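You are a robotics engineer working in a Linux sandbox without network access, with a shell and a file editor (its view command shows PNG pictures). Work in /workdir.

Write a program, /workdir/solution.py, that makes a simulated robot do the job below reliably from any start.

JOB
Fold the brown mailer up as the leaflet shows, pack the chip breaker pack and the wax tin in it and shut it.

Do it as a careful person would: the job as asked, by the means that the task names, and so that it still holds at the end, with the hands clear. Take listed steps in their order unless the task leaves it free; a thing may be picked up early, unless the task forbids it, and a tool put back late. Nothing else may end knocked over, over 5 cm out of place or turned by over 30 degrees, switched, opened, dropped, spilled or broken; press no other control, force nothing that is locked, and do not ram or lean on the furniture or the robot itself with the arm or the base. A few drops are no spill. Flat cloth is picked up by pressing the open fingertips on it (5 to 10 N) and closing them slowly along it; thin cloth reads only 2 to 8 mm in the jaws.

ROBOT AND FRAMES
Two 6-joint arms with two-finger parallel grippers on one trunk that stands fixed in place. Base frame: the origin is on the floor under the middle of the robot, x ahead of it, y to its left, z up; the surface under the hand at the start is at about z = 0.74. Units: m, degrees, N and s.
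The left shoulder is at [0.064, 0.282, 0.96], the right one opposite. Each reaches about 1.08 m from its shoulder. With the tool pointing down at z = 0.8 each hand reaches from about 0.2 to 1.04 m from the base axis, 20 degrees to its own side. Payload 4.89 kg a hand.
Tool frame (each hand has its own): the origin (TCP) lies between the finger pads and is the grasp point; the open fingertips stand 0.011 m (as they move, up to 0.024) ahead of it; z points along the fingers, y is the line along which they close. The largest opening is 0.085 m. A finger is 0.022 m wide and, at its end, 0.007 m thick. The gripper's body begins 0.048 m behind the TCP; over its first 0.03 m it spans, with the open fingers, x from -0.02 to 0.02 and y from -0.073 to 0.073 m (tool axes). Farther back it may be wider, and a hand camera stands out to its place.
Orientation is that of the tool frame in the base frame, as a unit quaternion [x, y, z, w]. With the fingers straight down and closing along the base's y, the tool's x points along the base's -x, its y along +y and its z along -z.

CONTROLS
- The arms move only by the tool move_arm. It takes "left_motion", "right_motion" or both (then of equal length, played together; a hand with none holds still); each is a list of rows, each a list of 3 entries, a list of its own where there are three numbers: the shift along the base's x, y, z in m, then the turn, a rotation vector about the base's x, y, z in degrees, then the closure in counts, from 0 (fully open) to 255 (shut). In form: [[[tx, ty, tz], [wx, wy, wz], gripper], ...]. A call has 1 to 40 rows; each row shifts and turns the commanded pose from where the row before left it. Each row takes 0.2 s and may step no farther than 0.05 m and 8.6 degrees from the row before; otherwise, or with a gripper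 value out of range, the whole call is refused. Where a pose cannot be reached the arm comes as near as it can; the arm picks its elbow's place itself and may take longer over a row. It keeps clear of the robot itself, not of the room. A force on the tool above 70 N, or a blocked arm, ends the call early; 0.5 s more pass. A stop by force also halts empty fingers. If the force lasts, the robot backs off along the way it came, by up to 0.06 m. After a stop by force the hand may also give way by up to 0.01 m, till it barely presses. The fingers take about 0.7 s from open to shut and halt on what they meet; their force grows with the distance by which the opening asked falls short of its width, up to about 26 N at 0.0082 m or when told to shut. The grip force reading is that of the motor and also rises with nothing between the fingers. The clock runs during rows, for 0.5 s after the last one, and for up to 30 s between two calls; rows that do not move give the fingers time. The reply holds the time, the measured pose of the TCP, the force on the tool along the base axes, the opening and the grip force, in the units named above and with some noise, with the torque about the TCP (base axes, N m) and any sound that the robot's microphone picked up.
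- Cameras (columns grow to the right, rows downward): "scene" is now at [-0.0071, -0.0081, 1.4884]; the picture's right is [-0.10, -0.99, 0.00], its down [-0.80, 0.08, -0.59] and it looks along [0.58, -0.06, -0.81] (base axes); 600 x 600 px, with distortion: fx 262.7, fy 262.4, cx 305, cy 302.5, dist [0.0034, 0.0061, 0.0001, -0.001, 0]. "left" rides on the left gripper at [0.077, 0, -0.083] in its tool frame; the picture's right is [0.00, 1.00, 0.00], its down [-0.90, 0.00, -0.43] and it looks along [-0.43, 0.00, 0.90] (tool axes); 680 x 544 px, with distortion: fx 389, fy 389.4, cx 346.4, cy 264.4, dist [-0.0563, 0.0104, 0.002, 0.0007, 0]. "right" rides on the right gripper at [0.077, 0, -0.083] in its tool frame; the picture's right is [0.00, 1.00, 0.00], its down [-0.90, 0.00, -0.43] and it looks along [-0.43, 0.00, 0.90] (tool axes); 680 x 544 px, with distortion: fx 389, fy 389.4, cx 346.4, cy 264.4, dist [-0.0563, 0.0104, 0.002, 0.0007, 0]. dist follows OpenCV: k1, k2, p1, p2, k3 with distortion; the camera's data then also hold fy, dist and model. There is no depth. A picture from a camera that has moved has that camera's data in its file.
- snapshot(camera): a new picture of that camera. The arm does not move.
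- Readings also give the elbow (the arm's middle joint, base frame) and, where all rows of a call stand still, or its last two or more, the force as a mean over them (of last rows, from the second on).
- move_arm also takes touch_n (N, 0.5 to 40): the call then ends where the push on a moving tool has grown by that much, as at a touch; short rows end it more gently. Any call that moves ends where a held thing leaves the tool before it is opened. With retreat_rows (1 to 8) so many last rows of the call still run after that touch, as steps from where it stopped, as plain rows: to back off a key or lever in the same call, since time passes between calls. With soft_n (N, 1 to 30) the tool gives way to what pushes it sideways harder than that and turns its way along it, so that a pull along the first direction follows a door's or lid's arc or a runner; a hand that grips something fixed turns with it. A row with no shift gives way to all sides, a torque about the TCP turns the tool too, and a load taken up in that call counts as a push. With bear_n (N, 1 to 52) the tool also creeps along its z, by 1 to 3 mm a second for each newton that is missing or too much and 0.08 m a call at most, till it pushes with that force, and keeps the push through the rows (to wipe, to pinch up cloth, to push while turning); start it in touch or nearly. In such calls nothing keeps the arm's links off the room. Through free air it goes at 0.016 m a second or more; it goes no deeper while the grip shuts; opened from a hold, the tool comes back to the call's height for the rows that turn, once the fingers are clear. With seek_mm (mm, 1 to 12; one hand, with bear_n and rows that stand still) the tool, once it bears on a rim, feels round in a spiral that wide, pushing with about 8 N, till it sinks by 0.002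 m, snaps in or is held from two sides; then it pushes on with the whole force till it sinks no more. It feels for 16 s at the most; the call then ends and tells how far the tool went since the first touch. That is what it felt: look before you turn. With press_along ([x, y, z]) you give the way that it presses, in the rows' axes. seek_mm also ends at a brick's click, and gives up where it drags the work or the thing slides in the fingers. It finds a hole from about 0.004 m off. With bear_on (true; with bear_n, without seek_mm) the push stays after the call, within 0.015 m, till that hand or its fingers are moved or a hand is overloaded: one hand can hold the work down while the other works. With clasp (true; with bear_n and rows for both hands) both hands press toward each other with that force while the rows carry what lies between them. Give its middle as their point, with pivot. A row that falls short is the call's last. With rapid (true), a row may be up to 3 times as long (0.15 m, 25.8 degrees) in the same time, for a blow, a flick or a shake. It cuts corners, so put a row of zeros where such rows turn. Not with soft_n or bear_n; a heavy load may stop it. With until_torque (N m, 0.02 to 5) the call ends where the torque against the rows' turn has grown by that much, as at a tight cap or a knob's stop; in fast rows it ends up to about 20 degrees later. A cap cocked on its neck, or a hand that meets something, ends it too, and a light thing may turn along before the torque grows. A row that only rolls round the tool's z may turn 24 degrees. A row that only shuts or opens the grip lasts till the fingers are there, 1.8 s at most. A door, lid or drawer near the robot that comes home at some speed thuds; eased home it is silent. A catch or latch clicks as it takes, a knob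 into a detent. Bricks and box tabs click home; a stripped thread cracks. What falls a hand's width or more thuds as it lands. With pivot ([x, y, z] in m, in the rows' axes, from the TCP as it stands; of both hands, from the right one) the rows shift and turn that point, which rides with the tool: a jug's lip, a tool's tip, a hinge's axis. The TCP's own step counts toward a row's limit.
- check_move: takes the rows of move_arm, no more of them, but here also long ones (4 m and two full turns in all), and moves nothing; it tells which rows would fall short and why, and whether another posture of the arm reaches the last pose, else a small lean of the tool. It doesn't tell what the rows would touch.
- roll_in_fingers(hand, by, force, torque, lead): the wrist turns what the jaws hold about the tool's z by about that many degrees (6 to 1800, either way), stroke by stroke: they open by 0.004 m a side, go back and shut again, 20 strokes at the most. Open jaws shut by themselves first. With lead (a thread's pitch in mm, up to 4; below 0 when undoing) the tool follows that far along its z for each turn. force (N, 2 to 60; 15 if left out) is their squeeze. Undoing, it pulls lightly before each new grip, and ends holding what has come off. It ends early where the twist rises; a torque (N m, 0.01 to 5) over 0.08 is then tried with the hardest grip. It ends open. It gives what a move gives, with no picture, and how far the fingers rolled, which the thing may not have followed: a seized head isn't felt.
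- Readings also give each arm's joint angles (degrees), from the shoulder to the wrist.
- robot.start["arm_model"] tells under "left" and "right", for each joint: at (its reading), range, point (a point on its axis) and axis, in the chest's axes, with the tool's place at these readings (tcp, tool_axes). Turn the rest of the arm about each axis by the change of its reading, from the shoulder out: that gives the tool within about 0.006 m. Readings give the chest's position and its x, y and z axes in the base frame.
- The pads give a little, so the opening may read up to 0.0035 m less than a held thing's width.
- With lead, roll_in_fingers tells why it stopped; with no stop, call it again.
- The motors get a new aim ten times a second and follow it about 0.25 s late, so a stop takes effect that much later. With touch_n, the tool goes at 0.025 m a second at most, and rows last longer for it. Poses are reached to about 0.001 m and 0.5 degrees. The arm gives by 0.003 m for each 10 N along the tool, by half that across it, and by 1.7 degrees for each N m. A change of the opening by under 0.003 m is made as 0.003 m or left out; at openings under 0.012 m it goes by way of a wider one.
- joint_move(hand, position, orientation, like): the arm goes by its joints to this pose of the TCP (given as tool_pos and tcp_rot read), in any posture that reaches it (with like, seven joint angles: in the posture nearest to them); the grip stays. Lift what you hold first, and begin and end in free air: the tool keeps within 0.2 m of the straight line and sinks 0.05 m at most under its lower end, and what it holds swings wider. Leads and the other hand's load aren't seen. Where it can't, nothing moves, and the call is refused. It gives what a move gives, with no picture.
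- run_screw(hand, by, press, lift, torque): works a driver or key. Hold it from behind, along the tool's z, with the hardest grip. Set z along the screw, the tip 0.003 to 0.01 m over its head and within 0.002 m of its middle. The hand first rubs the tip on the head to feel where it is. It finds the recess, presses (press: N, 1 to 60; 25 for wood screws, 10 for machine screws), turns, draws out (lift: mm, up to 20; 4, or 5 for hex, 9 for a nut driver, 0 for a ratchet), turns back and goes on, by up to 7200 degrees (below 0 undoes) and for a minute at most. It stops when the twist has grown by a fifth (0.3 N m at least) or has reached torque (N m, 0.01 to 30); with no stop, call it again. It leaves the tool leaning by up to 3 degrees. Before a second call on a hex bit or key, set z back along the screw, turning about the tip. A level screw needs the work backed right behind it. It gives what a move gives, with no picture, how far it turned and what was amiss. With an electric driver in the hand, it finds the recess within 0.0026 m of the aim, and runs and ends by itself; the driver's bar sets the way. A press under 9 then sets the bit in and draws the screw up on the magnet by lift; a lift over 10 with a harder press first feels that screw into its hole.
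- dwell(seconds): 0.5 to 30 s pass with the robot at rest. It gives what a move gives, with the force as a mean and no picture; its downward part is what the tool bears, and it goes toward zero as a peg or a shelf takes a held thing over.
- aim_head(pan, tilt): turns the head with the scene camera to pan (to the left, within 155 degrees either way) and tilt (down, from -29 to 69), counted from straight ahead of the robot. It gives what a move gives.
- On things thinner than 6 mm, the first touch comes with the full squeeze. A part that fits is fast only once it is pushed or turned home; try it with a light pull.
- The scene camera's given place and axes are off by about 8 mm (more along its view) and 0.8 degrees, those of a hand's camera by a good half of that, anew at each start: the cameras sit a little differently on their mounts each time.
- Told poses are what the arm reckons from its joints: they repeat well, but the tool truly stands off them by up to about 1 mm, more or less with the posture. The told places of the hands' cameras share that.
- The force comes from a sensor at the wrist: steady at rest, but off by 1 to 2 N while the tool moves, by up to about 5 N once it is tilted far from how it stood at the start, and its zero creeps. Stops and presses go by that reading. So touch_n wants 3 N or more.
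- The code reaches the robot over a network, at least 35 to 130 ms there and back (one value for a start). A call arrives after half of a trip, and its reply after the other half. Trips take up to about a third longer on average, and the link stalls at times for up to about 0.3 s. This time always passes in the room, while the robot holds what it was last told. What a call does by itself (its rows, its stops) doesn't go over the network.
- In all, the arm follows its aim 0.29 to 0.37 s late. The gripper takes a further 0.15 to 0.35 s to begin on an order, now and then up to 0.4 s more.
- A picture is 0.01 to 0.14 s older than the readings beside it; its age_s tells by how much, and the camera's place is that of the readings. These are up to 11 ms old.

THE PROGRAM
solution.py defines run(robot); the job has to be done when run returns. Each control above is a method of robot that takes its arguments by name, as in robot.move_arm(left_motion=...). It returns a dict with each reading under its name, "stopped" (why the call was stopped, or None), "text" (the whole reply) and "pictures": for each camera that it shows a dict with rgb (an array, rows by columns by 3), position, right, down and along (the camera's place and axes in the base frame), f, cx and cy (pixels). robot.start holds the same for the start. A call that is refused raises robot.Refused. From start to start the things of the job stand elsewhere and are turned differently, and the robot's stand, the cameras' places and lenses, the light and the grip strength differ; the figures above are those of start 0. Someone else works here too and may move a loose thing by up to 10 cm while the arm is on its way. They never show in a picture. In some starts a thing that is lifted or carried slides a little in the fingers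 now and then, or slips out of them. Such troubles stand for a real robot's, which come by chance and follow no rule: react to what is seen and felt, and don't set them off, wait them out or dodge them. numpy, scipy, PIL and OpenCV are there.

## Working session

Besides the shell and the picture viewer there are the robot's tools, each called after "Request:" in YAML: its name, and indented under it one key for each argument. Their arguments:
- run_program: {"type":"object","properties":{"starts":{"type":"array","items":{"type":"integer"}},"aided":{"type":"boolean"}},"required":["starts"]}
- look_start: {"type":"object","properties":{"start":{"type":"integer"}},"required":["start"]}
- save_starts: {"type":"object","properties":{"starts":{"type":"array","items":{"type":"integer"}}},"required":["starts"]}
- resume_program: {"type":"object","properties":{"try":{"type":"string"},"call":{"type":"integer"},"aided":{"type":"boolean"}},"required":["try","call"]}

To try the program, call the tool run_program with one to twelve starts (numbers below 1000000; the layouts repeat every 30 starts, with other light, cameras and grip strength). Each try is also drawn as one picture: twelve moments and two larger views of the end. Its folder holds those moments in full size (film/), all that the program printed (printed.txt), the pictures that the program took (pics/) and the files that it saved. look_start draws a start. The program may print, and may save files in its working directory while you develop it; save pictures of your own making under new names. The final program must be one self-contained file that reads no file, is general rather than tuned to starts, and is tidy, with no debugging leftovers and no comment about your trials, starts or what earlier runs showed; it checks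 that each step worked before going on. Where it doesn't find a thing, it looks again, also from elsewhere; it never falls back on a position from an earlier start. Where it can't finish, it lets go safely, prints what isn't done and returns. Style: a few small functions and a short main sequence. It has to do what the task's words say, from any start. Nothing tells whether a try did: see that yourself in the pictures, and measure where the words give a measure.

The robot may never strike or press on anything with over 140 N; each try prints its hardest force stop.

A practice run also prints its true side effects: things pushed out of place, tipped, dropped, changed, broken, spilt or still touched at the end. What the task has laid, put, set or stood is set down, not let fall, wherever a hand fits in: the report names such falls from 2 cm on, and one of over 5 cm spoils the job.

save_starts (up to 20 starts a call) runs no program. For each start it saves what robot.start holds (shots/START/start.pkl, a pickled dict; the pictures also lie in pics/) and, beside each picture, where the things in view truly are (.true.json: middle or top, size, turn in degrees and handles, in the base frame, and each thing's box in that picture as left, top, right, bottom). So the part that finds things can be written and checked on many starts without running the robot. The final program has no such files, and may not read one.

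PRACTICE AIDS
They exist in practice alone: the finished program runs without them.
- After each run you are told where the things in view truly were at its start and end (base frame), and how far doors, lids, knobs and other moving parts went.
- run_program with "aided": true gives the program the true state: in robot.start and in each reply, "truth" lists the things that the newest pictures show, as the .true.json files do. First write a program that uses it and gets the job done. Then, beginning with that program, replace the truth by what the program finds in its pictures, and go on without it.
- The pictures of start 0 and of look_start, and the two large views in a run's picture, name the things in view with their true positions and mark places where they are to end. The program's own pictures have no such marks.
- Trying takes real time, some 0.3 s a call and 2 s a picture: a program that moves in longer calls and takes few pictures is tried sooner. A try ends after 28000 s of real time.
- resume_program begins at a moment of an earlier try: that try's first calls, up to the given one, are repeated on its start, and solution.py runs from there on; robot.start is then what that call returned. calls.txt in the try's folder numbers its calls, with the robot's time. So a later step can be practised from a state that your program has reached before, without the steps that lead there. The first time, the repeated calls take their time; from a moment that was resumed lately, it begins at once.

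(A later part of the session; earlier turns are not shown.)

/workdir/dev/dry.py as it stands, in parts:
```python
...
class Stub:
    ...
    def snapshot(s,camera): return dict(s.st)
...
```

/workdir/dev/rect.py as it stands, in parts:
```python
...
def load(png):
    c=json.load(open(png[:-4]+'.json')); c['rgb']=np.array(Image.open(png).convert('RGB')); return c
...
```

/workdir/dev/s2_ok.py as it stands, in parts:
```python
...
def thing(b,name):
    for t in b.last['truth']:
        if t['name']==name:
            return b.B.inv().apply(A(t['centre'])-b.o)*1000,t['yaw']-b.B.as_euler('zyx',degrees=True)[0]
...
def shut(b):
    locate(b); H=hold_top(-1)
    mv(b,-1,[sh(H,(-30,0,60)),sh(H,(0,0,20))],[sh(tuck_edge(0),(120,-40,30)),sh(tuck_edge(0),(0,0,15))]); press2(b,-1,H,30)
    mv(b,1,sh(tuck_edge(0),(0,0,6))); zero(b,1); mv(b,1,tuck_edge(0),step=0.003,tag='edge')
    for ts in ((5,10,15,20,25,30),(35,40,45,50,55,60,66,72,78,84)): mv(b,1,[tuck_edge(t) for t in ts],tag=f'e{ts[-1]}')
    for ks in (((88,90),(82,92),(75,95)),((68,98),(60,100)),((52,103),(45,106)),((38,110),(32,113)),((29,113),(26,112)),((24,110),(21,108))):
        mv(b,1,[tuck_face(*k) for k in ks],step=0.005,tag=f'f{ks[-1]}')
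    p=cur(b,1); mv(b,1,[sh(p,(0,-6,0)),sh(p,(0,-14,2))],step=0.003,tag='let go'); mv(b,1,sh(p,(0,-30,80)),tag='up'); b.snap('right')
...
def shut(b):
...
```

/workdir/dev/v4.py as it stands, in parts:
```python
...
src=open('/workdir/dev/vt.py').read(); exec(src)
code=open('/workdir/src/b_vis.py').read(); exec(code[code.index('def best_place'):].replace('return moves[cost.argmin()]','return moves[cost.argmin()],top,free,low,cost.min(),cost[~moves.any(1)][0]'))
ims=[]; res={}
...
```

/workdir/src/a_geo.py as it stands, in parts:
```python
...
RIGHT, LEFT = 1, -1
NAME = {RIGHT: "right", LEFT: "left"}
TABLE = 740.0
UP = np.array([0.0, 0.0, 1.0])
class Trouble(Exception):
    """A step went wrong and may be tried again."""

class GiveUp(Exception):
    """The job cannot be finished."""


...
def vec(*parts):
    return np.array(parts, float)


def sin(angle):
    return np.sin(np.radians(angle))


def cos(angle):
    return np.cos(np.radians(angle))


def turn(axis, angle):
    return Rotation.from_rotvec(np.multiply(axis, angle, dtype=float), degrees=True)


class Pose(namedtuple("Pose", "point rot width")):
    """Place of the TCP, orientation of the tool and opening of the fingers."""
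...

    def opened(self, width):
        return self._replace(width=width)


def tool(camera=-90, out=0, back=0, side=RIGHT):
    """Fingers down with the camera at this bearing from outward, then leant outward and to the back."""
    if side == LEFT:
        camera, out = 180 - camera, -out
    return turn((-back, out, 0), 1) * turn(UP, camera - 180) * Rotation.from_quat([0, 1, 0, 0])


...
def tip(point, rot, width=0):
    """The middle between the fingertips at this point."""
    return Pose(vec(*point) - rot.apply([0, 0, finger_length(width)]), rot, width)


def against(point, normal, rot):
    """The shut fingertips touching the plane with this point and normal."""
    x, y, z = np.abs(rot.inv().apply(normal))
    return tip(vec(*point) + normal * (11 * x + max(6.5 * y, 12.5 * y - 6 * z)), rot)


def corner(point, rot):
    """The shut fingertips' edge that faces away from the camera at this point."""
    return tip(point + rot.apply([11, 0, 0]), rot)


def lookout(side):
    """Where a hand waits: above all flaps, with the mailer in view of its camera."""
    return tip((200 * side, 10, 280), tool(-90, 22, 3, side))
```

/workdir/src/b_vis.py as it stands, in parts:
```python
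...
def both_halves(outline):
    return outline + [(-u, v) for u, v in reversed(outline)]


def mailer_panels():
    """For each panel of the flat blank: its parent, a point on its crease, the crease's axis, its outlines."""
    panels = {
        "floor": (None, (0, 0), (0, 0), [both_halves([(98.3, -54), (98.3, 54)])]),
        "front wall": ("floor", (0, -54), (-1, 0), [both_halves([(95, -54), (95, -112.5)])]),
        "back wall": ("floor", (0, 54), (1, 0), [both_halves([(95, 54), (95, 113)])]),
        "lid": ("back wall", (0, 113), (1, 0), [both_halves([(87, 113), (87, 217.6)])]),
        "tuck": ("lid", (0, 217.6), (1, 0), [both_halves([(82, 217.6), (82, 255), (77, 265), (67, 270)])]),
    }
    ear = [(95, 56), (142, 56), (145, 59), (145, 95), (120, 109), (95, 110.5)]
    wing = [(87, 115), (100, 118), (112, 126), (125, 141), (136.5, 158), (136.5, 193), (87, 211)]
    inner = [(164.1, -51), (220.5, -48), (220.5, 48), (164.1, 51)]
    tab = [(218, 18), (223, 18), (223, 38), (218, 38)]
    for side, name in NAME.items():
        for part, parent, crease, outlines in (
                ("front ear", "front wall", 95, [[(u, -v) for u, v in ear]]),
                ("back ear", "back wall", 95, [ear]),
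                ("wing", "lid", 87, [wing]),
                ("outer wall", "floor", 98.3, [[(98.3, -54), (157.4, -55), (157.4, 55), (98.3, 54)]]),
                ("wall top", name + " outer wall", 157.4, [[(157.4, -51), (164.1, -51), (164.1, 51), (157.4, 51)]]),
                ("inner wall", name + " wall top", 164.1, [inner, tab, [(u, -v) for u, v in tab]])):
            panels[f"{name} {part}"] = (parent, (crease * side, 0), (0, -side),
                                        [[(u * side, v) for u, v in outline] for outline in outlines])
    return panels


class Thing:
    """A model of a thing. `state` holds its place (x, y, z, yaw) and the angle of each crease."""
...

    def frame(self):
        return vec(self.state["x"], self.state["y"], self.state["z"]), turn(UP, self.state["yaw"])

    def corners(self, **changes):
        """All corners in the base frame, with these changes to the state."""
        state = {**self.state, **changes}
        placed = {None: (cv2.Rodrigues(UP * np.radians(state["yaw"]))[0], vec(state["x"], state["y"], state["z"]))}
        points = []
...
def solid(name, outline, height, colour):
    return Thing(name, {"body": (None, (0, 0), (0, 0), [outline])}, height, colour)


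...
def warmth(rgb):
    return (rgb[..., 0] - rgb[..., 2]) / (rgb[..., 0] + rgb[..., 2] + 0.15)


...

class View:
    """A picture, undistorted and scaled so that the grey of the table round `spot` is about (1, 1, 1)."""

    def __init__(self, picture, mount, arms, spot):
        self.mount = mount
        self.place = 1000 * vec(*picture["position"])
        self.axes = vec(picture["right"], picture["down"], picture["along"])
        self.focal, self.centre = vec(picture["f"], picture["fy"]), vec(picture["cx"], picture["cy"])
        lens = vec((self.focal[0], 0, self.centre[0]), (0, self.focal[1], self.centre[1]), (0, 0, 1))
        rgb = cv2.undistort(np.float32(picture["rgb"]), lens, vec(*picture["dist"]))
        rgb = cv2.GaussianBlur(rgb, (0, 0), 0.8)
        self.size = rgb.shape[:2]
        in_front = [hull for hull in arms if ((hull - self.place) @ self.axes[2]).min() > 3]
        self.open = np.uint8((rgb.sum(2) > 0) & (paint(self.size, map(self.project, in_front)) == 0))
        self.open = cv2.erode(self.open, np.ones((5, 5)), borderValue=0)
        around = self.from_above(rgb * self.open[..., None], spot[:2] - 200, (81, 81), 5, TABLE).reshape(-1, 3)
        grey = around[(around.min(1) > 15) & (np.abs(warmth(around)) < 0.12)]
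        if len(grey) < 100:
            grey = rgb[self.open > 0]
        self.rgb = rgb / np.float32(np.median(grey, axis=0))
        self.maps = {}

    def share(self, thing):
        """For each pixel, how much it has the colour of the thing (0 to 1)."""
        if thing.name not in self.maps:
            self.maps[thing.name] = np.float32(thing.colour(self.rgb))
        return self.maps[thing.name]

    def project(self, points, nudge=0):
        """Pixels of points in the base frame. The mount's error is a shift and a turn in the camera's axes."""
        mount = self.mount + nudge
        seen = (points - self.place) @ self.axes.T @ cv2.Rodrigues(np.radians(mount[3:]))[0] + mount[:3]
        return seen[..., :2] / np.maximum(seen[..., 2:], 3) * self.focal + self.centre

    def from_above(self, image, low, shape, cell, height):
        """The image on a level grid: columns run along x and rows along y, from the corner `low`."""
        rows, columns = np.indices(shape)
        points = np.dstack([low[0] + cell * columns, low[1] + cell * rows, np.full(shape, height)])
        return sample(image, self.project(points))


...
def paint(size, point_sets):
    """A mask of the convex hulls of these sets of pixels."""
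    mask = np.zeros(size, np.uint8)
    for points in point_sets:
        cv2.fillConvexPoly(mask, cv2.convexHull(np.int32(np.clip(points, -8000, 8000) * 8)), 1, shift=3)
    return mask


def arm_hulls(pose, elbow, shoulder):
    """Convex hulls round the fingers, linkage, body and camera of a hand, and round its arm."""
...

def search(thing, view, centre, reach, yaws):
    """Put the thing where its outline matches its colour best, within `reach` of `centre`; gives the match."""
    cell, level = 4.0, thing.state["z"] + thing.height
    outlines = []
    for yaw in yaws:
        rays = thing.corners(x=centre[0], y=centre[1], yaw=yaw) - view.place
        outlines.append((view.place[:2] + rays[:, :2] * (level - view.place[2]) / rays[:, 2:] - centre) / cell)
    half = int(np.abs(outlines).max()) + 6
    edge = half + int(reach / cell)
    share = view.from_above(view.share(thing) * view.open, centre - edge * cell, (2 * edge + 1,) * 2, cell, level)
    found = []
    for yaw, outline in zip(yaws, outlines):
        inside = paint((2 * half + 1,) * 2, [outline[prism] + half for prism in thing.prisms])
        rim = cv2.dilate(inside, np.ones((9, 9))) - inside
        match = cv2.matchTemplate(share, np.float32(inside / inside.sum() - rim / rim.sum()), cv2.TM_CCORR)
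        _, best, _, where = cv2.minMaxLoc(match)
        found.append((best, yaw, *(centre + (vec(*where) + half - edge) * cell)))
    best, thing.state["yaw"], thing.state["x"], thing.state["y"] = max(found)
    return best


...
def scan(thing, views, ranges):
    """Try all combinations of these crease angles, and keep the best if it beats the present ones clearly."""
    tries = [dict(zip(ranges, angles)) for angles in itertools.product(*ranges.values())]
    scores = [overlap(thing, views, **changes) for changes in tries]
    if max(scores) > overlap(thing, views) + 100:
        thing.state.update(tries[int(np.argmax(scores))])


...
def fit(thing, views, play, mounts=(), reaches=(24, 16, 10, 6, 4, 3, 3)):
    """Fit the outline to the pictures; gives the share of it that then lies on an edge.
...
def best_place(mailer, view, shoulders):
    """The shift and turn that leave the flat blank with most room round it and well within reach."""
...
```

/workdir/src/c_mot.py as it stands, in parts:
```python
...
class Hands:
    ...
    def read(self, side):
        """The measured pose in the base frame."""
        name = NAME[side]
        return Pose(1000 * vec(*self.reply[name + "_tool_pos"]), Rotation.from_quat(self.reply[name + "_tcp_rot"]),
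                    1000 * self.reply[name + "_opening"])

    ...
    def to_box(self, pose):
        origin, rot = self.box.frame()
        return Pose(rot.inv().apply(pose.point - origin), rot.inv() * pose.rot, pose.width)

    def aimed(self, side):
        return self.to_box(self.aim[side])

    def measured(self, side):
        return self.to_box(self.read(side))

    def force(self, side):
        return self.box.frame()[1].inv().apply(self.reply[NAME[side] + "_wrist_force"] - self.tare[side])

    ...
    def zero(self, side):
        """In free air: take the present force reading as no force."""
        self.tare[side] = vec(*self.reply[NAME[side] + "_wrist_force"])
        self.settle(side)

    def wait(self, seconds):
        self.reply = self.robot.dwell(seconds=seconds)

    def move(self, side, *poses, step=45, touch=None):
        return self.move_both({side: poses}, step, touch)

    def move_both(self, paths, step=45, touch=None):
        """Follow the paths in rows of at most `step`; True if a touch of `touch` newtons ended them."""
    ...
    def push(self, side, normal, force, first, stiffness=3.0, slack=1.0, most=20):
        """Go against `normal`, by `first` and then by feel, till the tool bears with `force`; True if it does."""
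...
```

```bash
cd /workdir; python3 - <<'E'
s=open('src/b_vis.py').read()
old=s[s.index('class View:'):s.index('    def share(self, thing):')]
new='''class View:
    """A picture, undistorted, with a mask of what the arms leave open."""

    def __init__(self, picture, mount, arms):
        self.mount = mount
        self.place = 1000 * vec(*picture["position"])
        self.axes = vec(picture["right"], picture["down"], picture["along"])
        self.focal, self.centre = vec(picture["f"], picture["fy"]), vec(picture["cx"], picture["cy"])
        lens = vec((self.focal[0], 0, self.centre[0]), (0, self.focal[1], self.centre[1]), (0, 0, 1))
        self.raw = cv2.GaussianBlur(cv2.undistort(np.float32(picture["rgb"]), lens, vec(*picture["dist"])), (0, 0), 0.8)
        self.size = self.raw.shape[:2]
        in_front = [hull for hull in arms if ((hull - self.place) @ self.axes[2]).min() > 3]
        self.open = np.uint8((self.raw.sum(2) > 0) & (paint(self.size, map(self.project, in_front)) == 0))
        self.open = cv2.erode(self.open, np.ones((5, 5)), borderValue=0)
        self.rgb, self.maps = self.raw, {}

    def balance(self, spot):
        """Scale the colours so that the grey of the table round this spot is about (1, 1, 1)."""
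        around = self.from_above(self.raw * self.open[..., None], spot[:2] - 200, (81, 81), 5, TABLE).reshape(-1, 3)
        grey = around[(around.min(1) > 15) & (np.abs(warmth(around)) < 0.12)]
        if len(grey) < 100:
            grey = self.raw[self.open > 0]
        self.rgb, self.maps = self.raw / np.float32(np.median(grey, axis=0)), {}
        return self

'''
s=s.replace(old,new)
s=s.replace('''    def frame(self):
        return vec(self.state["x"], self.state["y"], self.state["z"]), turn(UP, self.state["yaw"])
''','''    def frame(self):
        return vec(self.state["x"], self.state["y"], self.state["z"]), turn(UP, self.state["yaw"])

    def point(self, *local):
        origin, rot = self.frame()
        return origin + rot.apply(local)
''')
s=s.replace('''def search(thing, view, centre, reach, yaws):
    """Put the thing where its outline matches its colour best, within `reach` of `centre`; gives the match."""
    cell, level = 4.0, thing.state["z"] + thing.height
''','''def search(thing, view, centre, reach, yaws):
    """Put the thing where its outline matches its colour best, within `reach` of `centre`; False if nowhere."""
    cell, level, centre = 4.0, thing.state["z"] + thing.height, centre[:2]
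''')
s=s.replace('''    best, thing.state["yaw"], thing.state["x"], thing.state["y"] = max(found)
    return best
''','''    best, yaw, x, y = max(found)
    if best > 0.4:
        thing.state.update(x=x, y=y, yaw=yaw)
    return best > 0.4
''')
open('src/b_vis.py','w').write(s)
E
cat > src/d_bench.py <<'E'

# ---------------------------------------------------------------- hands and cameras together

class Bench(Hands):
    """The hands, the cameras, and what these have shown of the three things."""

    def __init__(self, robot):
        self.mailer = Thing("mailer", mailer_panels(), 3, brown)
        self.pack = solid("chip breaker pack", both_halves([(67.5, -27.5), (67.5, 27.5)]), 16, navy)
        self.tin = solid("wax tin", [(27 * cos(a), 27 * sin(a)) for a in range(0, 360, 20)], 17, green_rimmed)
        super().__init__(robot, self.mailer)
        self.mounts = {camera: np.zeros(6) for camera in ("scene", "left", "right")}
        self.shoulders = {side: 1000 * (vec(*robot.start["chest position"]) + robot.start["arm_model"][name]["point"][0])
                          for side, name in NAME.items()}
        self.exits = {side: [] for side in NAME}
        self.mailer.state.update(x=450, yaw=-90)

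    def angle(self, panel):
        return self.mailer.state[panel]

    def view(self, camera):
        arms = [hull for side, name in NAME.items() for hull in
                arm_hulls(self.read(side), 1000 * vec(*self.reply[name + "_elbow"]), self.shoulders[side])]
        picture = self.robot.snapshot(camera=camera)["pictures"][camera]
        return View(picture, self.mounts[camera], arms).balance(self.mailer.point(0, 110, 0))

    def view_from(self, side, pose):
        self.move(side, pose, pose)
        return self.view(NAME[side])

    def find(self, thing):
        """Search the table with the head camera, with the hands out of its way; gives the view."""
        aside = {side: Pose(vec(500, -400 * side, TABLE + 340), Rotation.from_quat([0, 1, 0, 0]), 0) for side in NAME}
        rise = {side: max(0, TABLE + 320 - self.aim[side].point[2]) for side in NAME}
        self.move_both({side: [self.aimed(side).shift(0, 0, rise[side]), self.to_box(aside[side])] for side in NAME})
        for gaze in (None, (0, 55), (30, 55), (-30, 55), (0, 45)):
            if gaze:
                self.reply = self.robot.aim_head(pan=gaze[0], tilt=gaze[1])
            view = self.view("scene")
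            if search(thing, view, vec(600, 0), 500, range(-180, 180, 6)):
                fit(thing, [view.balance(self.mailer.point(0, 110, 0))], PLACE, reaches=(6, 4, 3))
                return view
        raise GiveUp(f"the {thing.name} is not to be seen")

    def look(self, side, expected=None):
        """Bring the mailer's model up to date with this hand's camera.

        `expected` holds the angles at which the creases that were just worked on should have come to rest.
        """
        mailer, view = self.mailer, self.view_from(side, lookout(side))
        mailer.state.update(expected or {})
        for panel in expected or {}:
            scan(mailer, [view], {panel: range(0, 121, 8)})
        before = dict(mailer.state)
        play = {"x": 6, "y": 6, "yaw": 2, **{panel: 4 for panel in mailer.state if panel in mailer.panels}}
        if fit(mailer, [view], play) > 0.55:
            return view
        mailer.state.update(before)
        if search(mailer, view, mailer.point(0, 0, 0), 140, before["yaw"] + np.arange(-45, 46, 3)):
            if fit(mailer, [view], play) > 0.5:
                return view
        mailer.state.update(before)
        raise Lost("the mailer does not look as it should")

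    def withdraw(self, side):
        """Leave the work by the way noted in `exits`, and go to the lookout."""
        here = self.measured(side).opened(self.aim[side].width)
        way = [here.shift(offset) for offset in self.exits[side]] or [here]
        self.exits[side] = []
        self.move(side, *way, way[-1].shift(0, 0, max(0, 150 - way[-1].point[2])), lookout(side))

    def check(self, side, **wanted):
        pass


PLACE = {"x": 20, "y": 20, "yaw": 5}
E
cat > src/e_steps.py <<'E'

# ---------------------------------------------------------------- getting ready

def make_room(bench):
    """Slide the blank, with a hand on each side flap, to where there is room to fold it."""
    for _ in range(3):
        *shift, spin = best_place(bench.mailer, bench.find(bench.mailer), bench.shoulders)
        if not (any(shift) or spin):
            return
        presses = {side: tip((140 * side, 0, 3), tool(-90, 4, 0, side)) for side in NAME}
        bench.move_both({side: [pose.shift(0, 0, 280), pose.shift(0, 0, 40)] for side, pose in presses.items()})
        for side, pose in presses.items():
            press(bench, side, pose, 10)
        shift = bench.mailer.frame()[1].inv().apply([*shift, 0])
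        parts = np.linspace(0, 1, int(max(np.linalg.norm(shift) / 8, abs(spin) / 2)) + 2)
        bench.move_both({side: [bench.aimed(side).turned(UP, spin * part).shift(shift * part) for part in parts]
                         for side in NAME})
        bench.move_both({side: [bench.aimed(side).shift(0, 0, height) for height in (14, 120)] for side in NAME})
    bench.find(bench.mailer)


def calibrate(bench):
    """Find how each hand's camera sits on its mount, from three views of the flat blank."""
    mailer, views = bench.mailer, {side: [] for side in NAME}
    for place in (lambda side: tip((190 * side, 20, 226), tool(0, 20, 0, side)),
                  lambda side: tip((170 * side, 60, 160), tool(-140, 10, 10, side)), lookout):
        bench.move_both({side: [place(side)] * 2 for side in NAME})
        for side, name in NAME.items():
            views[side].append(bench.view(name))
    for side, name in NAME.items():
        bench.mounts[name][:] = 0
        fit(mailer, views[side], PLACE, reaches=(40, 30, 20))
        mount = (bench.mounts[name], vec(4, 4, 5, 0.4, 0.4, 0.4))
        if fit(mailer, views[side], PLACE, [mount], (30, 24, 20, 16, 12, 12, 8, 8, 6, 4, 3, 3)) < 0.6:
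            raise Lost("the views of the blank do not agree")


# ---------------------------------------------------------------- holding and prying

def press(bench, side, pose, force):
    """Come down gently on what should lie at `pose`, and bear on it."""
    if bench.move(side, pose.shift(0, 0, 7), touch=10):
        raise Trouble("something is in the way of the fingers")
    bench.zero(side)
    if not bench.push(side, UP, force, 7 + force / 4, slack=force / 7, most=16 + force / 3):
        raise Trouble("there is nothing under the fingers")


def hold(bench, side, pose, *way):
    """Hold the mailer down, coming by way of these offsets, and let the other hand see how it lies."""
    bench.move(side, *(pose.shift(offset) for offset in way))
    bench.exits[side] = [(0, 0, 10), *reversed(way)]
    press(bench, side, pose, 28)
    bench.look(-side)
    if np.linalg.norm(bench.measured(side).point - pose.point) > 15:
        raise Trouble("the mailer is not where it was")


def hold_floor(bench, side):
    hold(bench, side, against((14 * side, -8, 3), UP, tool(0, 22, 0, side)), (40 * side, 0, 120), (5 * side, 0, 60))


def verify(bench, side, least, expected):
    """Take the hand away, and see that each of these panels stands at `least` degrees or more."""
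    bench.withdraw(side)
    bench.look(side, expected)
    for panel, angle in least.items():
        if bench.angle(panel) < angle:
            raise Trouble(f"the {panel} stands at only {bench.angle(panel):.0f} degrees")


def pry(bench, side, edge, outward, rot, radius, force, angle):
    """Push against an edge of the flat blank and lift it by friction, about the crease `radius` away."""
    outward = vec(*outward, 0)
    beside = tip(vec(*edge, 0) + 19 * outward, rot)
    bench.move(side, beside.shift(0, 0, 70), beside.shift(0, 0, 25), beside.shift(0, 0, 4))
    bench.zero(side)
    if bench.push(side, UP, 4, 5.5, most=9):
        bench.move(side, bench.aimed(side).shift(0, 0, bench.force(side)[2] / 3.3 + 0.3))
    else:
        bench.move(side, beside)
    if not bench.push(side, outward, force, 8 + force / 4, stiffness=2.5, slack=0.7):
        raise Trouble("the fingers found no edge")
    seated, radius = bench.aimed(side), radius - force / 4

    def arc(a):
        return seated.shift((radius - min(a / 48, 0.5)) * (outward * cos(a) + UP * sin(a)) - radius * outward)

    bench.move(side, *map(arc, np.linspace(0, angle, 16)[1:]))
    held = bench.force(side) @ (outward * cos(angle) + UP * sin(angle)) > 1.5
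    bench.wait(3)
    clear = seated.shift(12 * outward)
    bench.move(side, arc(0.8 * angle).shift(3 * outward), arc(0.55 * angle).shift(12 * outward),
               clear.shift(0, 0, angle * radius / 240), clear.shift(0, 0, 3), step=8)
    if not held:
        raise Trouble("the edge slipped off the fingers")


# ---------------------------------------------------------------- front wall, back wall and ears

def break_back_crease(bench):
    """Bend the blank once along the back wall's crease, so that the lid stands off the table."""
    hold(bench, LEFT, against((25, 88, 3), UP, tool(-90, -30, 10)), (0, 0, 60))
    pry(bench, RIGHT, (32, -112.5), (0, -1), tool(), 166.5, 9, 40)
    bench.mailer.state["back wall"] = 20


def raise_front_wall(bench):
    def edge(a):
        return tip((32, -63 - 58.5 * cos(a) - 1.5 * sin(a), max(2, 58.5 * sin(a) - 10)), tool())

    def face(a):
        normal = vec(0, -sin(a), -cos(a))
        point = vec(32, -53.5 - 48 * cos(a), 1.5 + 48 * sin(a)) + 1.5 * normal
        return against(point, normal, tool(-90, np.interp(a, (90, 137), (0, 15))))

    hold(bench, LEFT, against((15, 25, 3), UP, tool(-90, -30, 15)), (0, 0, 60))
    if bench.angle("front wall") < 15:
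        pry(bench, RIGHT, (32, -112.5), (0, -1), tool(), 58.5, 13, 42)
    else:
        bench.move(RIGHT, edge(0).shift(0, -12, 80), edge(0).shift(0, -12, 2))
    bench.move(RIGHT, *map(edge, range(10, 91, 4)), *map(face, range(97, 139, 4)))
    bench.wait(8)
    bench.move(RIGHT, face(120), face(100), tip((32, -95, 50), tool()), tip((60, -95, 110), tool()), step=10)
    verify(bench, RIGHT, {"front wall": 65}, {"front wall": 80})


def raise_back_wall(bench):
    """Hook the fingers under the raised corner of the right wing and lift."""
    def hook(a):
        rot = (turn((0, 1, 0), np.interp(a, (25, 60), (0, 30)))
               * turn((-0.94, 0.34, 0), np.interp(a, (30, 70), (12, 0))) * tool(-110))
        return tip(vec(102, 54 + 152 * cos(a), 1 + 152 * sin(a)) + rot.apply([-11, 0, min(20, 152 * sin(a) - 4)]), rot)

    hold(bench, LEFT, against((35, 0, 3), UP, tool(-90, -35, -10)), (0, 0, 110))
    bench.move(RIGHT, hook(6).shift(30, 0, 200), hook(6).shift(4, 12, 60), hook(6).shift(4, 12, 0))
    bench.move(RIGHT, *map(hook, range(6, 94, 3)))
    bench.wait(3)
    bench.move(RIGHT, hook(93).shift(5, 50, -10), hook(93).shift(20, 90, -5), hook(93).shift(50, 110, 60), step=10)
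    verify(bench, RIGHT, {"back wall": 35}, {"back wall": 50})


def set_back_wall(bench):
    """Bend the back wall far over, by the lid, so that it stays up."""
    def behind(a):
        lid, reach = a + np.interp(a, (47, 90), (0, 11)), np.interp(a, (70, 100), (157, 142))
        point = vec(20, 54 + 59 * cos(a) + reach * cos(lid),
                    1.5 + 59 * sin(a) + reach * sin(lid) - np.interp(a, (70, 100), (14, 0)))
        normal = vec(0, sin(max(90, a + 14)), -cos(max(90, a + 14)))
        return against(point + 1.5 * normal, normal, tool(-90, 10))

    hold(bench, LEFT, against((-150, -15, 3), UP, tool(-90, -42)), (0, 0, 130), (0, 0, 30))
    bench.move(RIGHT, behind(36).shift(140, -20, 120), behind(36).shift(60, 0, 60), behind(36).shift(0, 5, 40))
    bench.move(RIGHT, *map(behind, range(36, 138, 3)))
    bench.wait(8)
    bench.move(RIGHT, *map(behind, range(130, 65, -10)), behind(70).shift(0, 0, 50))
    verify(bench, RIGHT, {"back wall": 68}, {"back wall": 80})


def fold_ears(bench, side):
    """Fold the back ear, then the front ear of this side far in; they spring back to upright."""
    def ear(end, a):
        up, inward = vec(0, end * cos(75), sin(75)), vec(0, -end * sin(75), cos(75))
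        along, normal = vec(side * cos(a), 0, 0) + inward * sin(a), vec(side * sin(a), 0, 0) - inward * cos(a)
        reach, rot = 38, tool(-90, 15, -5, side)
        if end > 0:
            reach = np.interp(a, (0, 40, 80), (43, 45, 38))
            rot = tool(-90, np.interp(a, (30, 100), (52, 15)), np.interp(a, (0, 60), (0, -12)), side)
        return against(vec(95 * side, 54 * end, 1.5) + 26 * up + reach * along + 1.5 * normal, normal, rot)

    back, front = NAME[side] + " back ear", NAME[side] + " front ear"
    hold_floor(bench, -side)
    for end, panel, way_in, way_out in ((1, back, [(70, 0, 60), (40, 0, 0)], [(15, -10, 0), (15, -30, 55)]),
                                        (-1, front, [(0, -18, 55), (0, -12, 0)], [(15, 0, 0), (15, 0, 70)])):
        if bench.angle(panel) < 70:
            bench.move(side, *(ear(end, -15).shift(u * side, v, z) for u, v, z in way_in), ear(end, -15))
            bench.move(side, *(ear(end, a) for a in range(-8, 161, 8)))
            bench.wait(8)
            bench.move(side, *(ear(end, a) for a in range(150, 70, -15)),
                       *(ear(end, 75).shift(u * side, v, z) for u, v, z in way_out))
    verify(bench, side, {back: 70, front: 70}, {back: 92, front: 92})


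# ---------------------------------------------------------------- side walls

def on_flap(side, outer, top, inner, reach):
    """The point on the outside of the inner wall, `reach` from its crease, for these three crease angles."""
    def along(a):
        return vec(side * cos(a), 0, sin(a))

    end = outer + top + inner
    return (vec(98.3 * side, 0, 1.5) + 59.1 * along(outer) + 6.7 * along(outer + top)
            + reach * along(end) + 1.5 * along(end - 90))


def raise_side(bench, side):
    """Lift the side flap, and bend all three of its creases."""
    def under(outer, top, inner):
        lean = np.interp(outer, (40, 90), (28, 15))
        rot = tool(0, lean, 0, side)
        if outer + top + inner > 90 - lean:
            return corner(on_flap(side, outer, top, inner, 41), rot)
        pose = corner(on_flap(side, outer, top, inner, 56.4) + rot.apply([0, 0, 15.4]), rot)
        return pose.shift(0, 0, max(0, 1 + 11 * sin(lean) + 24 * cos(lean) - pose.point[2]))

    def crown(outer, top):
        return corner(on_flap(side, outer, top, 28, 9), tool(0, np.interp(outer + top, (40, 90, 140), (28, 15, 0)), 0, side))

    outer, top, inner = (f"{NAME[side]} {part}" for part in ("outer wall", "wall top", "inner wall"))
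    hold_floor(bench, -side)
    if bench.angle(outer) + bench.angle(top) + bench.angle(inner) < 15:
        pry(bench, side, (220.5 * side, 0), (side, 0), tool(0, 0, 0, side), 62, 9, 56)
    else:
        bench.move(side, under(0, 0, 10).shift(10 * side, 0, 100))
    angles = [(0, 0, 18), (0, 0, 24), (1, 2, 28), (3, 4, 31), (6, 6, 34), (10, 7, 36)]
    angles += [(a, 8 + a / 30, 35 + a / 7) for a in range(14, 80, 4)]
    bench.move(side, under(0, 0, 10).shift(10 * side, 0, 4), under(0, 0, 10).shift(3 * side, 0, 0),
               *(under(*three) for three in angles))
    bench.wait(1)
    bench.move(side, *(under(a, 4, 30) for a in (75, 60, 45)), crown(32, 0).shift(12 * side, 0, 10), crown(32, 0), step=12)
    bench.move(side, *(crown(a, a / 20) for a in range(38, 91, 4)))
    bench.move(side, *(crown(90, a) for a in (12, 20, 30, 40, 50, 62)), crown(90, 62).shift(0, 0, -15), step=2)
    bench.wait(6)
    bench.move(side, *(crown(90, 62).shift(u * side, 0, z) for u, z in ((0, 0), (10, 12), (50, 40), (120, 45))), step=15)
    verify(bench, side, {outer: 30}, {outer: 50, top: 30, inner: 50})


def hold_ears(bench, side):
    """Bear on the tips of both ears of this side, which pulls the front and back walls upright."""
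    def spread(wall):
        v, z = 54 + 48.8 * cos(wall) - 36 * sin(wall), 1.5 + 48.8 * sin(wall) + 36 * cos(wall)
        return tip((95 * side, 0, z), tool(0, 4, 0, side), 2 * v - 13)

    bench.look(side)
    bench.move(side, spread(70).shift(0, 0, 60), spread(70).shift(0, 0, 12))
    bench.exits[side] = [(0, 0, 70)]
    bench.move(side, spread(70).shift(0, 0, -2), *(spread(a).shift(0, 0, -4) for a in (*range(72, 89, 2), 88)), step=4)
    bench.look(-side, {"front wall": 86, "back wall": 86})


def lock_side(bench, side):
    """Scoop the flap up, roll the inner wall over the ears, and pinch it till its tabs click into the floor."""
    def scoop(u, z, width, lean):
        middle = vec(u * side, 0, z) - width / 2 * vec(side * cos(lean), 0, -sin(lean))
        return tip(middle, tool(-90, lean, 0, side), width)

    def rolled(a):
        top = np.interp(a, (60, 145, 180), (34, 98, 80))
        u, _, z = on_flap(side, 90, top, a - top, 45)
        low = min(z, np.interp(a, (60, 112), (50, 42)))
        return scoop(100.3, low, np.hypot(100.3 - u * side, z - low), np.degrees(np.arctan2(z - low, 100.3 - u * side)))

    def pinch(u, z, lean=0, width=0):
        return tip((u * side, 0, z), tool(-90, lean, 0, side), width)

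    outer, top, inner = (f"{NAME[side]} {part}" for part in ("outer wall", "wall top", "inner wall"))
    if bench.angle(NAME[-side] + " outer wall") < 80:
        hold_ears(bench, -side)
    else:
        hold_floor(bench, -side)
    bench.heard = ""
    bench.move(side, scoop(215, 130, 85, 40), scoop(200, 70, 85, 48), scoop(195, 36, 85, 50))
    bench.move(side, scoop(150, 35, 85, 55), *(scoop(100.3 + 48 * cos(a), 1.5 + 48 * sin(a), 85, 55) for a in range(45, 91, 9)),
               *(scoop(100.3, 50, width, 55) for width in (76, 68, 60, 60)), step=10)
    bench.move(side, *map(rolled, range(60, 151, 10)), pinch(91, 22, -10, 33), pinch(92, 22, -10, 28), step=4)
    bench.move(side, *[pinch(93, 22.5, -10)] * 4, *(pinch(95 + lean / 5, 22.5, lean) for lean in (-8, -7, -5, -4, -2, 0)))
    bench.move(side, pinch(95, 8.5), step=2)
    bench.move(side, pinch(95, 19.5))
    thickness = bench.measured(side).width
    bench.move(side, pinch(95, 19.5).opened(36 if thickness < 12 else 70))
    bench.move(side, bench.aimed(side).shift(0, 0, 58))
    if 6 < thickness < 12:
        bench.move(side, pinch(95, 75), pinch(95, 75))
        bench.move(side, pinch(95, 64), pinch(95, 51), step=4)
        bench.move(side, pinch(95, 75))
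    verify(bench, side, {outer: 82}, {outer: 90, top: 92, inner: 87})
    if not 6 < thickness < 12:
        raise Trouble(f"the {NAME[side]} wall is {thickness:.0f} mm thick")
    bench.mailer.state.update({"front wall": 90, "back wall": 90, NAME[side] + " front ear": 90, NAME[side] + " back ear": 90})


# ---------------------------------------------------------------- packing

def place_of(bench, thing):
    """Where the thing is in the mailer's frame, and how it is turned there (-90 to 90)."""
    yaw = thing.state["yaw"] - bench.mailer.state["yaw"]
    return bench.to_box(Pose(*thing.frame(), 0)).point, (yaw + 90) % 180 - 90


def spot(thing, view, centre, reach):
    """Find the thing near `centre` in a hand's view."""
    if not search(thing, view, centre, reach, range(0, 180, 5)) or fit(thing, [view], PLACE, reaches=(20, 12, 8, 5, 4)) < 0.4:
        raise Trouble(f"the {thing.name} is not where it should be")


def pick(bench, side, thing, width, height, bearing):
    """Grip the thing, which is `width` across, with the fingertips at `height`; `bearing` sets the camera for its turn."""
    def grip():
        point, yaw = place_of(bench, thing)
        return tip((*point[:2], height), tool(bearing(yaw), side=side), width).opened(width + 24)

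    bench.move(side, grip().shift(0, -30, 280))
    for above in (150, 60):
        spot(thing, bench.view_from(side, grip().shift(0, 0, above)), thing.point(0, 0, 0), 130)
    bench.exits[side] = [(0, 0, 100), (0, -30, 260)]
    bench.move(side, grip().shift(0, 0, 30))
    if bench.move(side, grip(), touch=8):
        raise Trouble(f"the fingers came down on the {thing.name}")
    bench.move(side, grip().opened(0))
    bench.move(side, grip().opened(0).shift(0, 0, 15), grip().opened(0).shift(0, 0, 70), step=25)
    still_held(bench, side, thing, width)


def still_held(bench, side, thing, width):
    if abs(bench.measured(side).width - width + 1) > 5:
        raise Trouble(f"the {thing.name} is not in the fingers")


def carry(bench, side, thing, width, rot):
    """Bring the thing round the lid to over the front of the box; gives its offset from the fingertips there."""
    start = bench.aimed(side)
    over = tip((0, -30, 85), rot, width).opened(0)
    bench.move(side, start._replace(point=vec(250 * side, min(start.point[1], 170), over.point[2])),
               over.shift(250 * side, 0, 0), step=30)
    still_held(bench, side, thing, width)
    bench.exits[side] = [(0, -20, 100)]
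    bench.move(side, over, step=30)
    still_held(bench, side, thing, width)


def seen_inside(bench, side, thing, height):
    """See that the thing lies in the box at this height."""
    bench.withdraw(side)
    thing.state["z"] = TABLE + height
    spot(thing, bench.look(side), bench.mailer.point(0, 0, 0), 40)


def side_of(bench, thing):
    thing.state["z"] = TABLE
    bench.find(thing)
    return RIGHT if place_of(bench, thing)[0][0] > 0 else LEFT


def pack_breakers(bench):
    pack, side = bench.pack, side_of(bench, bench.pack)
    rot = tool(0, side=side)

    def at(v, z, width=0):
        return tip((0, v, z), rot, 55).opened(width)

    bench.look(-side)
    hold(bench, -side, tip((-95 * side, -5, 62), tool(-90, 30, 0, -side)), (-20 * side, 0, 100), (0, 0, 20))
    pick(bench, side, pack, 55, 8, lambda yaw: (side * yaw + 120) % 180 - 120)
    carry(bench, side, pack, 55, rot)
    bench.move(side, at(-20, 80), at(-2, 75), at(-2, 15), step=10)
    bench.move(side, at(-2, 15, 62))
    bench.move(side, at(-2, 75, 62), at(-35, 100, 62), step=20)
    seen_inside(bench, side, pack, 3)


def pack_tin(bench):
    tin, side = bench.tin, side_of(bench, bench.tin)

    def at(v, z, width=0):
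        return tip((0, v, z), tool(side=side), 54).opened(width)

    bench.look(side)
    pick(bench, side, tin, 54, 5, lambda yaw: -90)
    carry(bench, side, tin, 54, tool(side=side))
    bench.move(side, at(-4, 65), at(-4, 36), step=20)
    bench.move(side, at(-4, 20), touch=4)
    bench.move(side, bench.aimed(side).opened(70))
    bench.move(side, at(-14, 95, 70))
    seen_inside(bench, side, tin, 19)


# ---------------------------------------------------------------- the lid

def fold_wing(bench, side):
    def wing(a):
        along, normal = vec(side * cos(a), -sin(a), 0), vec(side * sin(a), cos(a), 0)
        rot = tool(-90, np.interp(a, (0, 90, 160), (30, 22, 10)), np.interp(a, (0, 90, 160), (12, -12, -25)), side)
        crease = vec(87 * side, 54 - np.interp(a, (0, 20, 150), (0, 7, -7)), 105)
        return against(crease + 40 * along + 1.5 * normal, normal, rot)

    panel = NAME[side] + " wing"
    hold(bench, -side, tip((0, -5, 36), tool(0, 25, -16, -side)), (-20 * side, -50, 130), (0, -8, 50))
    bench.move(side, wing(-20).shift(70 * side, -40, 80), wing(-20).shift(60 * side, 10, 10), wing(0).shift(10 * side, 22, 0))
    bench.move(side, *map(wing, (*range(0, 100, 9), *range(106, 163, 7))))
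    bench.wait(8)
    bench.move(side, *map(wing, range(150, 80, -15)), wing(85).shift(20 * side, 0, 0), wing(85).shift(60 * side, -20, 60))
    verify(bench, side, {panel: 80}, {panel: 96})


def hold_wall(bench):
    """Bear on the outer edge of the left wall with both fingers, clear of the lid's way."""
    bench.look(LEFT)
    hold(bench, LEFT, tip((-103, -8, 60.5), tool(0, 30, 0, LEFT), 60), (-40, 0, 70), (0, 0, 20))


def on_tuck(lid, tuck, reach):
    """The point on the outside of the tuck, `reach` from its crease, with the lid `lid` above shut."""
    def along(a):
        return vec(0, -cos(a), sin(a))

    return vec(0, 54, 60.5) + 104.6 * along(lid) + reach * along(lid - tuck) + 1.5 * along(lid - tuck + 90)


def bend_tuck(bench):
    """Press the tuck over by its top edge; it is to stay springy, as that keeps the lid shut."""
    def edge(a):
        point = on_tuck(np.interp(a, (0, 30), (93, 89)), a, 52.4)
        return tip(point + (0, 3, -np.interp(a, (40, 85), (3, 1))), tool())

    def face(lid, a):
        return corner(on_tuck(lid, a, 38), tool())

    hold_wall(bench)
    bench.move(RIGHT, edge(0).shift(120, -40, 50), edge(0).shift(0, 0, 15), edge(0).shift(0, 0, 6))
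    bench.move(RIGHT, edge(0), step=3)
    bench.move(RIGHT, *map(edge, (*range(5, 60, 5), *range(60, 85, 6))))
    bench.move(RIGHT, face(88, 90), face(82, 92), face(78, 95), step=5)
    bench.wait(3)
    bench.move(RIGHT, face(88, 70), face(88, 40), tip((0, 20, 240), tool()), step=20)
    verify(bench, RIGHT, {"tuck": 35}, {"tuck": 52})


def shut_lid(bench):
    """Straddle the lid and the tuck, pinch the tuck in past the front wall, and push the lid home."""
    def lid_point(lid, back):
        return vec(0, 54, 60.5) + (104.6 - back) * vec(0, -cos(lid), sin(lid)) + 1.5 * vec(0, sin(lid), cos(lid))

    def on_lid(lid, back, lean, width):
        return tip(lid_point(lid, back) - width / 2 * vec(0, cos(lean), sin(lean)), tool(0, 0, -lean), width)

    def wedge(lid, tuck):
        back = np.interp(tuck, (35, 113), (15, 42))
        _, v, z = lid_point(lid, back) - on_tuck(lid, tuck, 36)
        return on_lid(lid, back, np.degrees(np.arctan2(z, v)), np.hypot(v, z))

    hold_wall(bench)
    astride = on_lid(90, 15, 0, 85).shift(0, 12, 0)
    bench.move(RIGHT, astride.shift(0, 0, 95), astride)
    bench.move(RIGHT, *(on_lid(lid, 15, np.interp(lid, (40, 60), (-13, 0)), 85) for lid in range(88, 39, -4)))
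    bench.move(RIGHT, *(wedge(40, tuck) for tuck in (35, 35, 45, 55, 65, 75, 85, 95, 103, 110, 113)), step=3)
    bench.move(RIGHT, *(wedge(lid, 113) for lid in (36, 32, 29, 26, 24)), step=3)
    bench.move(RIGHT, *(on_lid(24, 42, 20, width) for width in (55, 62, 70, 70)))
    bench.move(RIGHT, *(on_lid(lid, np.interp(lid, (10, 24), (30, 42)), np.interp(lid, (10, 24), (5, 20)), 70)
                        for lid in (20, 16, 12, 9, 6, 4, 2, 0, -1.5)), step=3)
    bench.wait(8)
    bench.move(RIGHT, bench.aimed(RIGHT).shift(0, 0, 25), step=5)
    verify(bench, RIGHT, {"lid": 84}, {"lid": 90, "tuck": 90})


# ---------------------------------------------------------------- the job

STEPS = [(make_room,), (calibrate,), (break_back_crease,), (raise_front_wall,), (raise_back_wall,), (set_back_wall,),
         (fold_ears, RIGHT), (fold_ears, LEFT), (raise_side, LEFT), (lock_side, LEFT), (raise_side, RIGHT),
         (lock_side, RIGHT), (pack_breakers,), (pack_tin,), (fold_wing, LEFT), (fold_wing, RIGHT), (bend_tuck,),
         (shut_lid,)]


def attempt(bench, step, *arguments):
    """Do a step; after trouble take the hands away, and try again."""
    for _ in range(4):
        try:
            return step(bench, *arguments)
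        except Trouble as trouble:
            print(f"{step.__name__}: {trouble}")
            lost = isinstance(trouble, Lost)
        finally:
            for side in sorted(NAME, key=lambda side: bool(bench.exits[side])):
                bench.withdraw(side)
        if lost:
            bench.find(bench.mailer)
    raise GiveUp(f"{step.__name__} keeps failing")


def run(robot):
    bench = Bench(robot)
    for number, step in enumerate(STEPS):
        try:
            attempt(bench, *step)
        except (GiveUp, Trouble, robot.Refused) as reason:
            print(f"Stopped: {reason}. Not done:", ", ".join(step.__name__ for step, *_ in STEPS[number:]))
            return
    print("The mailer is folded, packed and shut.")
E
python3 - <<'E'
s=open('/workdir/src/a_geo.py').read()
s=s.replace('''class GiveUp(Exception):''','''class Lost(Trouble):
    """The mailer is not seen where it was."""


class GiveUp(Exception):''')
s=s.replace('''    def opened(self, width):''','''    def turned(self, axis, angle):
        return Pose(turn(axis, angle).apply(self.point), turn(axis, angle) * self.rot, self.width)

    def opened(self, width):''')
open('/workdir/src/a_geo.py','w').write(s)
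s=open('/workdir/src/d_bench.py').read()
s=s.replace('''
    def check(self, side, **wanted):
        pass
''','')
open('/workdir/src/d_bench.py','w').write(s)
E
df -h /workdir | tail -1; nproc; ls runs/037_start1 runs/037_start1/pics | head -20; python3 -c "
import pickle
s=pickle.load(open('/workdir/shots/1/start.pkl','rb')); print(s.keys())
import json,glob
d=json.load(open(glob.glob('/workdir/shots/1/pics/*scene.true.json')[0])); d=d['things'] if isinstance(d,dict) else d
print([t['name'] for t in d]); print(d[0]); print(d[1])"
```

```text
/dev/vda        252G  1.8G   80G   3% /
2
runs/037_start1:
calls.txt
film
film.png
log.txt
pics
printed.txt
solution.py

runs/037_start1/pics:
286_scene.json
286_scene.png
317_right.json
317_right.png
321_scene.json
321_scene.png
dict_keys(['stopped', 'text', 'time', 'left_tool_pos', 'left_tcp_rot', 'left_wrist_force', 'left_ft_torque', 'left_opening', 'left_gripper_force', 'left_joint angles', 'left_elbow', 'right_tool_pos', 'right_tcp_rot', 'right_wrist_force', 'right_ft_torque', 'right_opening', 'right_gripper_force', 'right_joint angles', 'right_elbow', 'chest position', 'chest axes', 'head pan, tilt', 'pictures', 'arm_model'])
['brown mailer', 'chip breaker pack', 'brown mailer inside', 'wax tin', 'brown mailer left lid wing', 'brown mailer left back ear', 'brown mailer left wall top', 'brown mailer left inner wall', 'brown mailer left outer wall', 'brown mailer lid', 'brown mailer back wall', 'mailer leaflet', 'brown mailer tuck flap', 'brown mailer right lid wing', 'ball of twine', 'brown mailer left front ear']
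{'name': 'brown mailer', 'centre': [0.402, -0.019, 0.741], 'size': [0.196, 0.108, 0.003], 'yaw': -88.0, 'tilt': 0, 'foot_top_z': [0.74, 0.743], 'box': [276, 317, 340, 350]}
{'name': 'chip breaker pack', 'centre': [0.592, 0.2, 0.748], 'size': [0.135, 0.055, 0.016], 'yaw': -13.0, 'tilt': 0, 'foot_top_z': [0.74, 0.756], 'box': [231, 269, 259, 303]}
```

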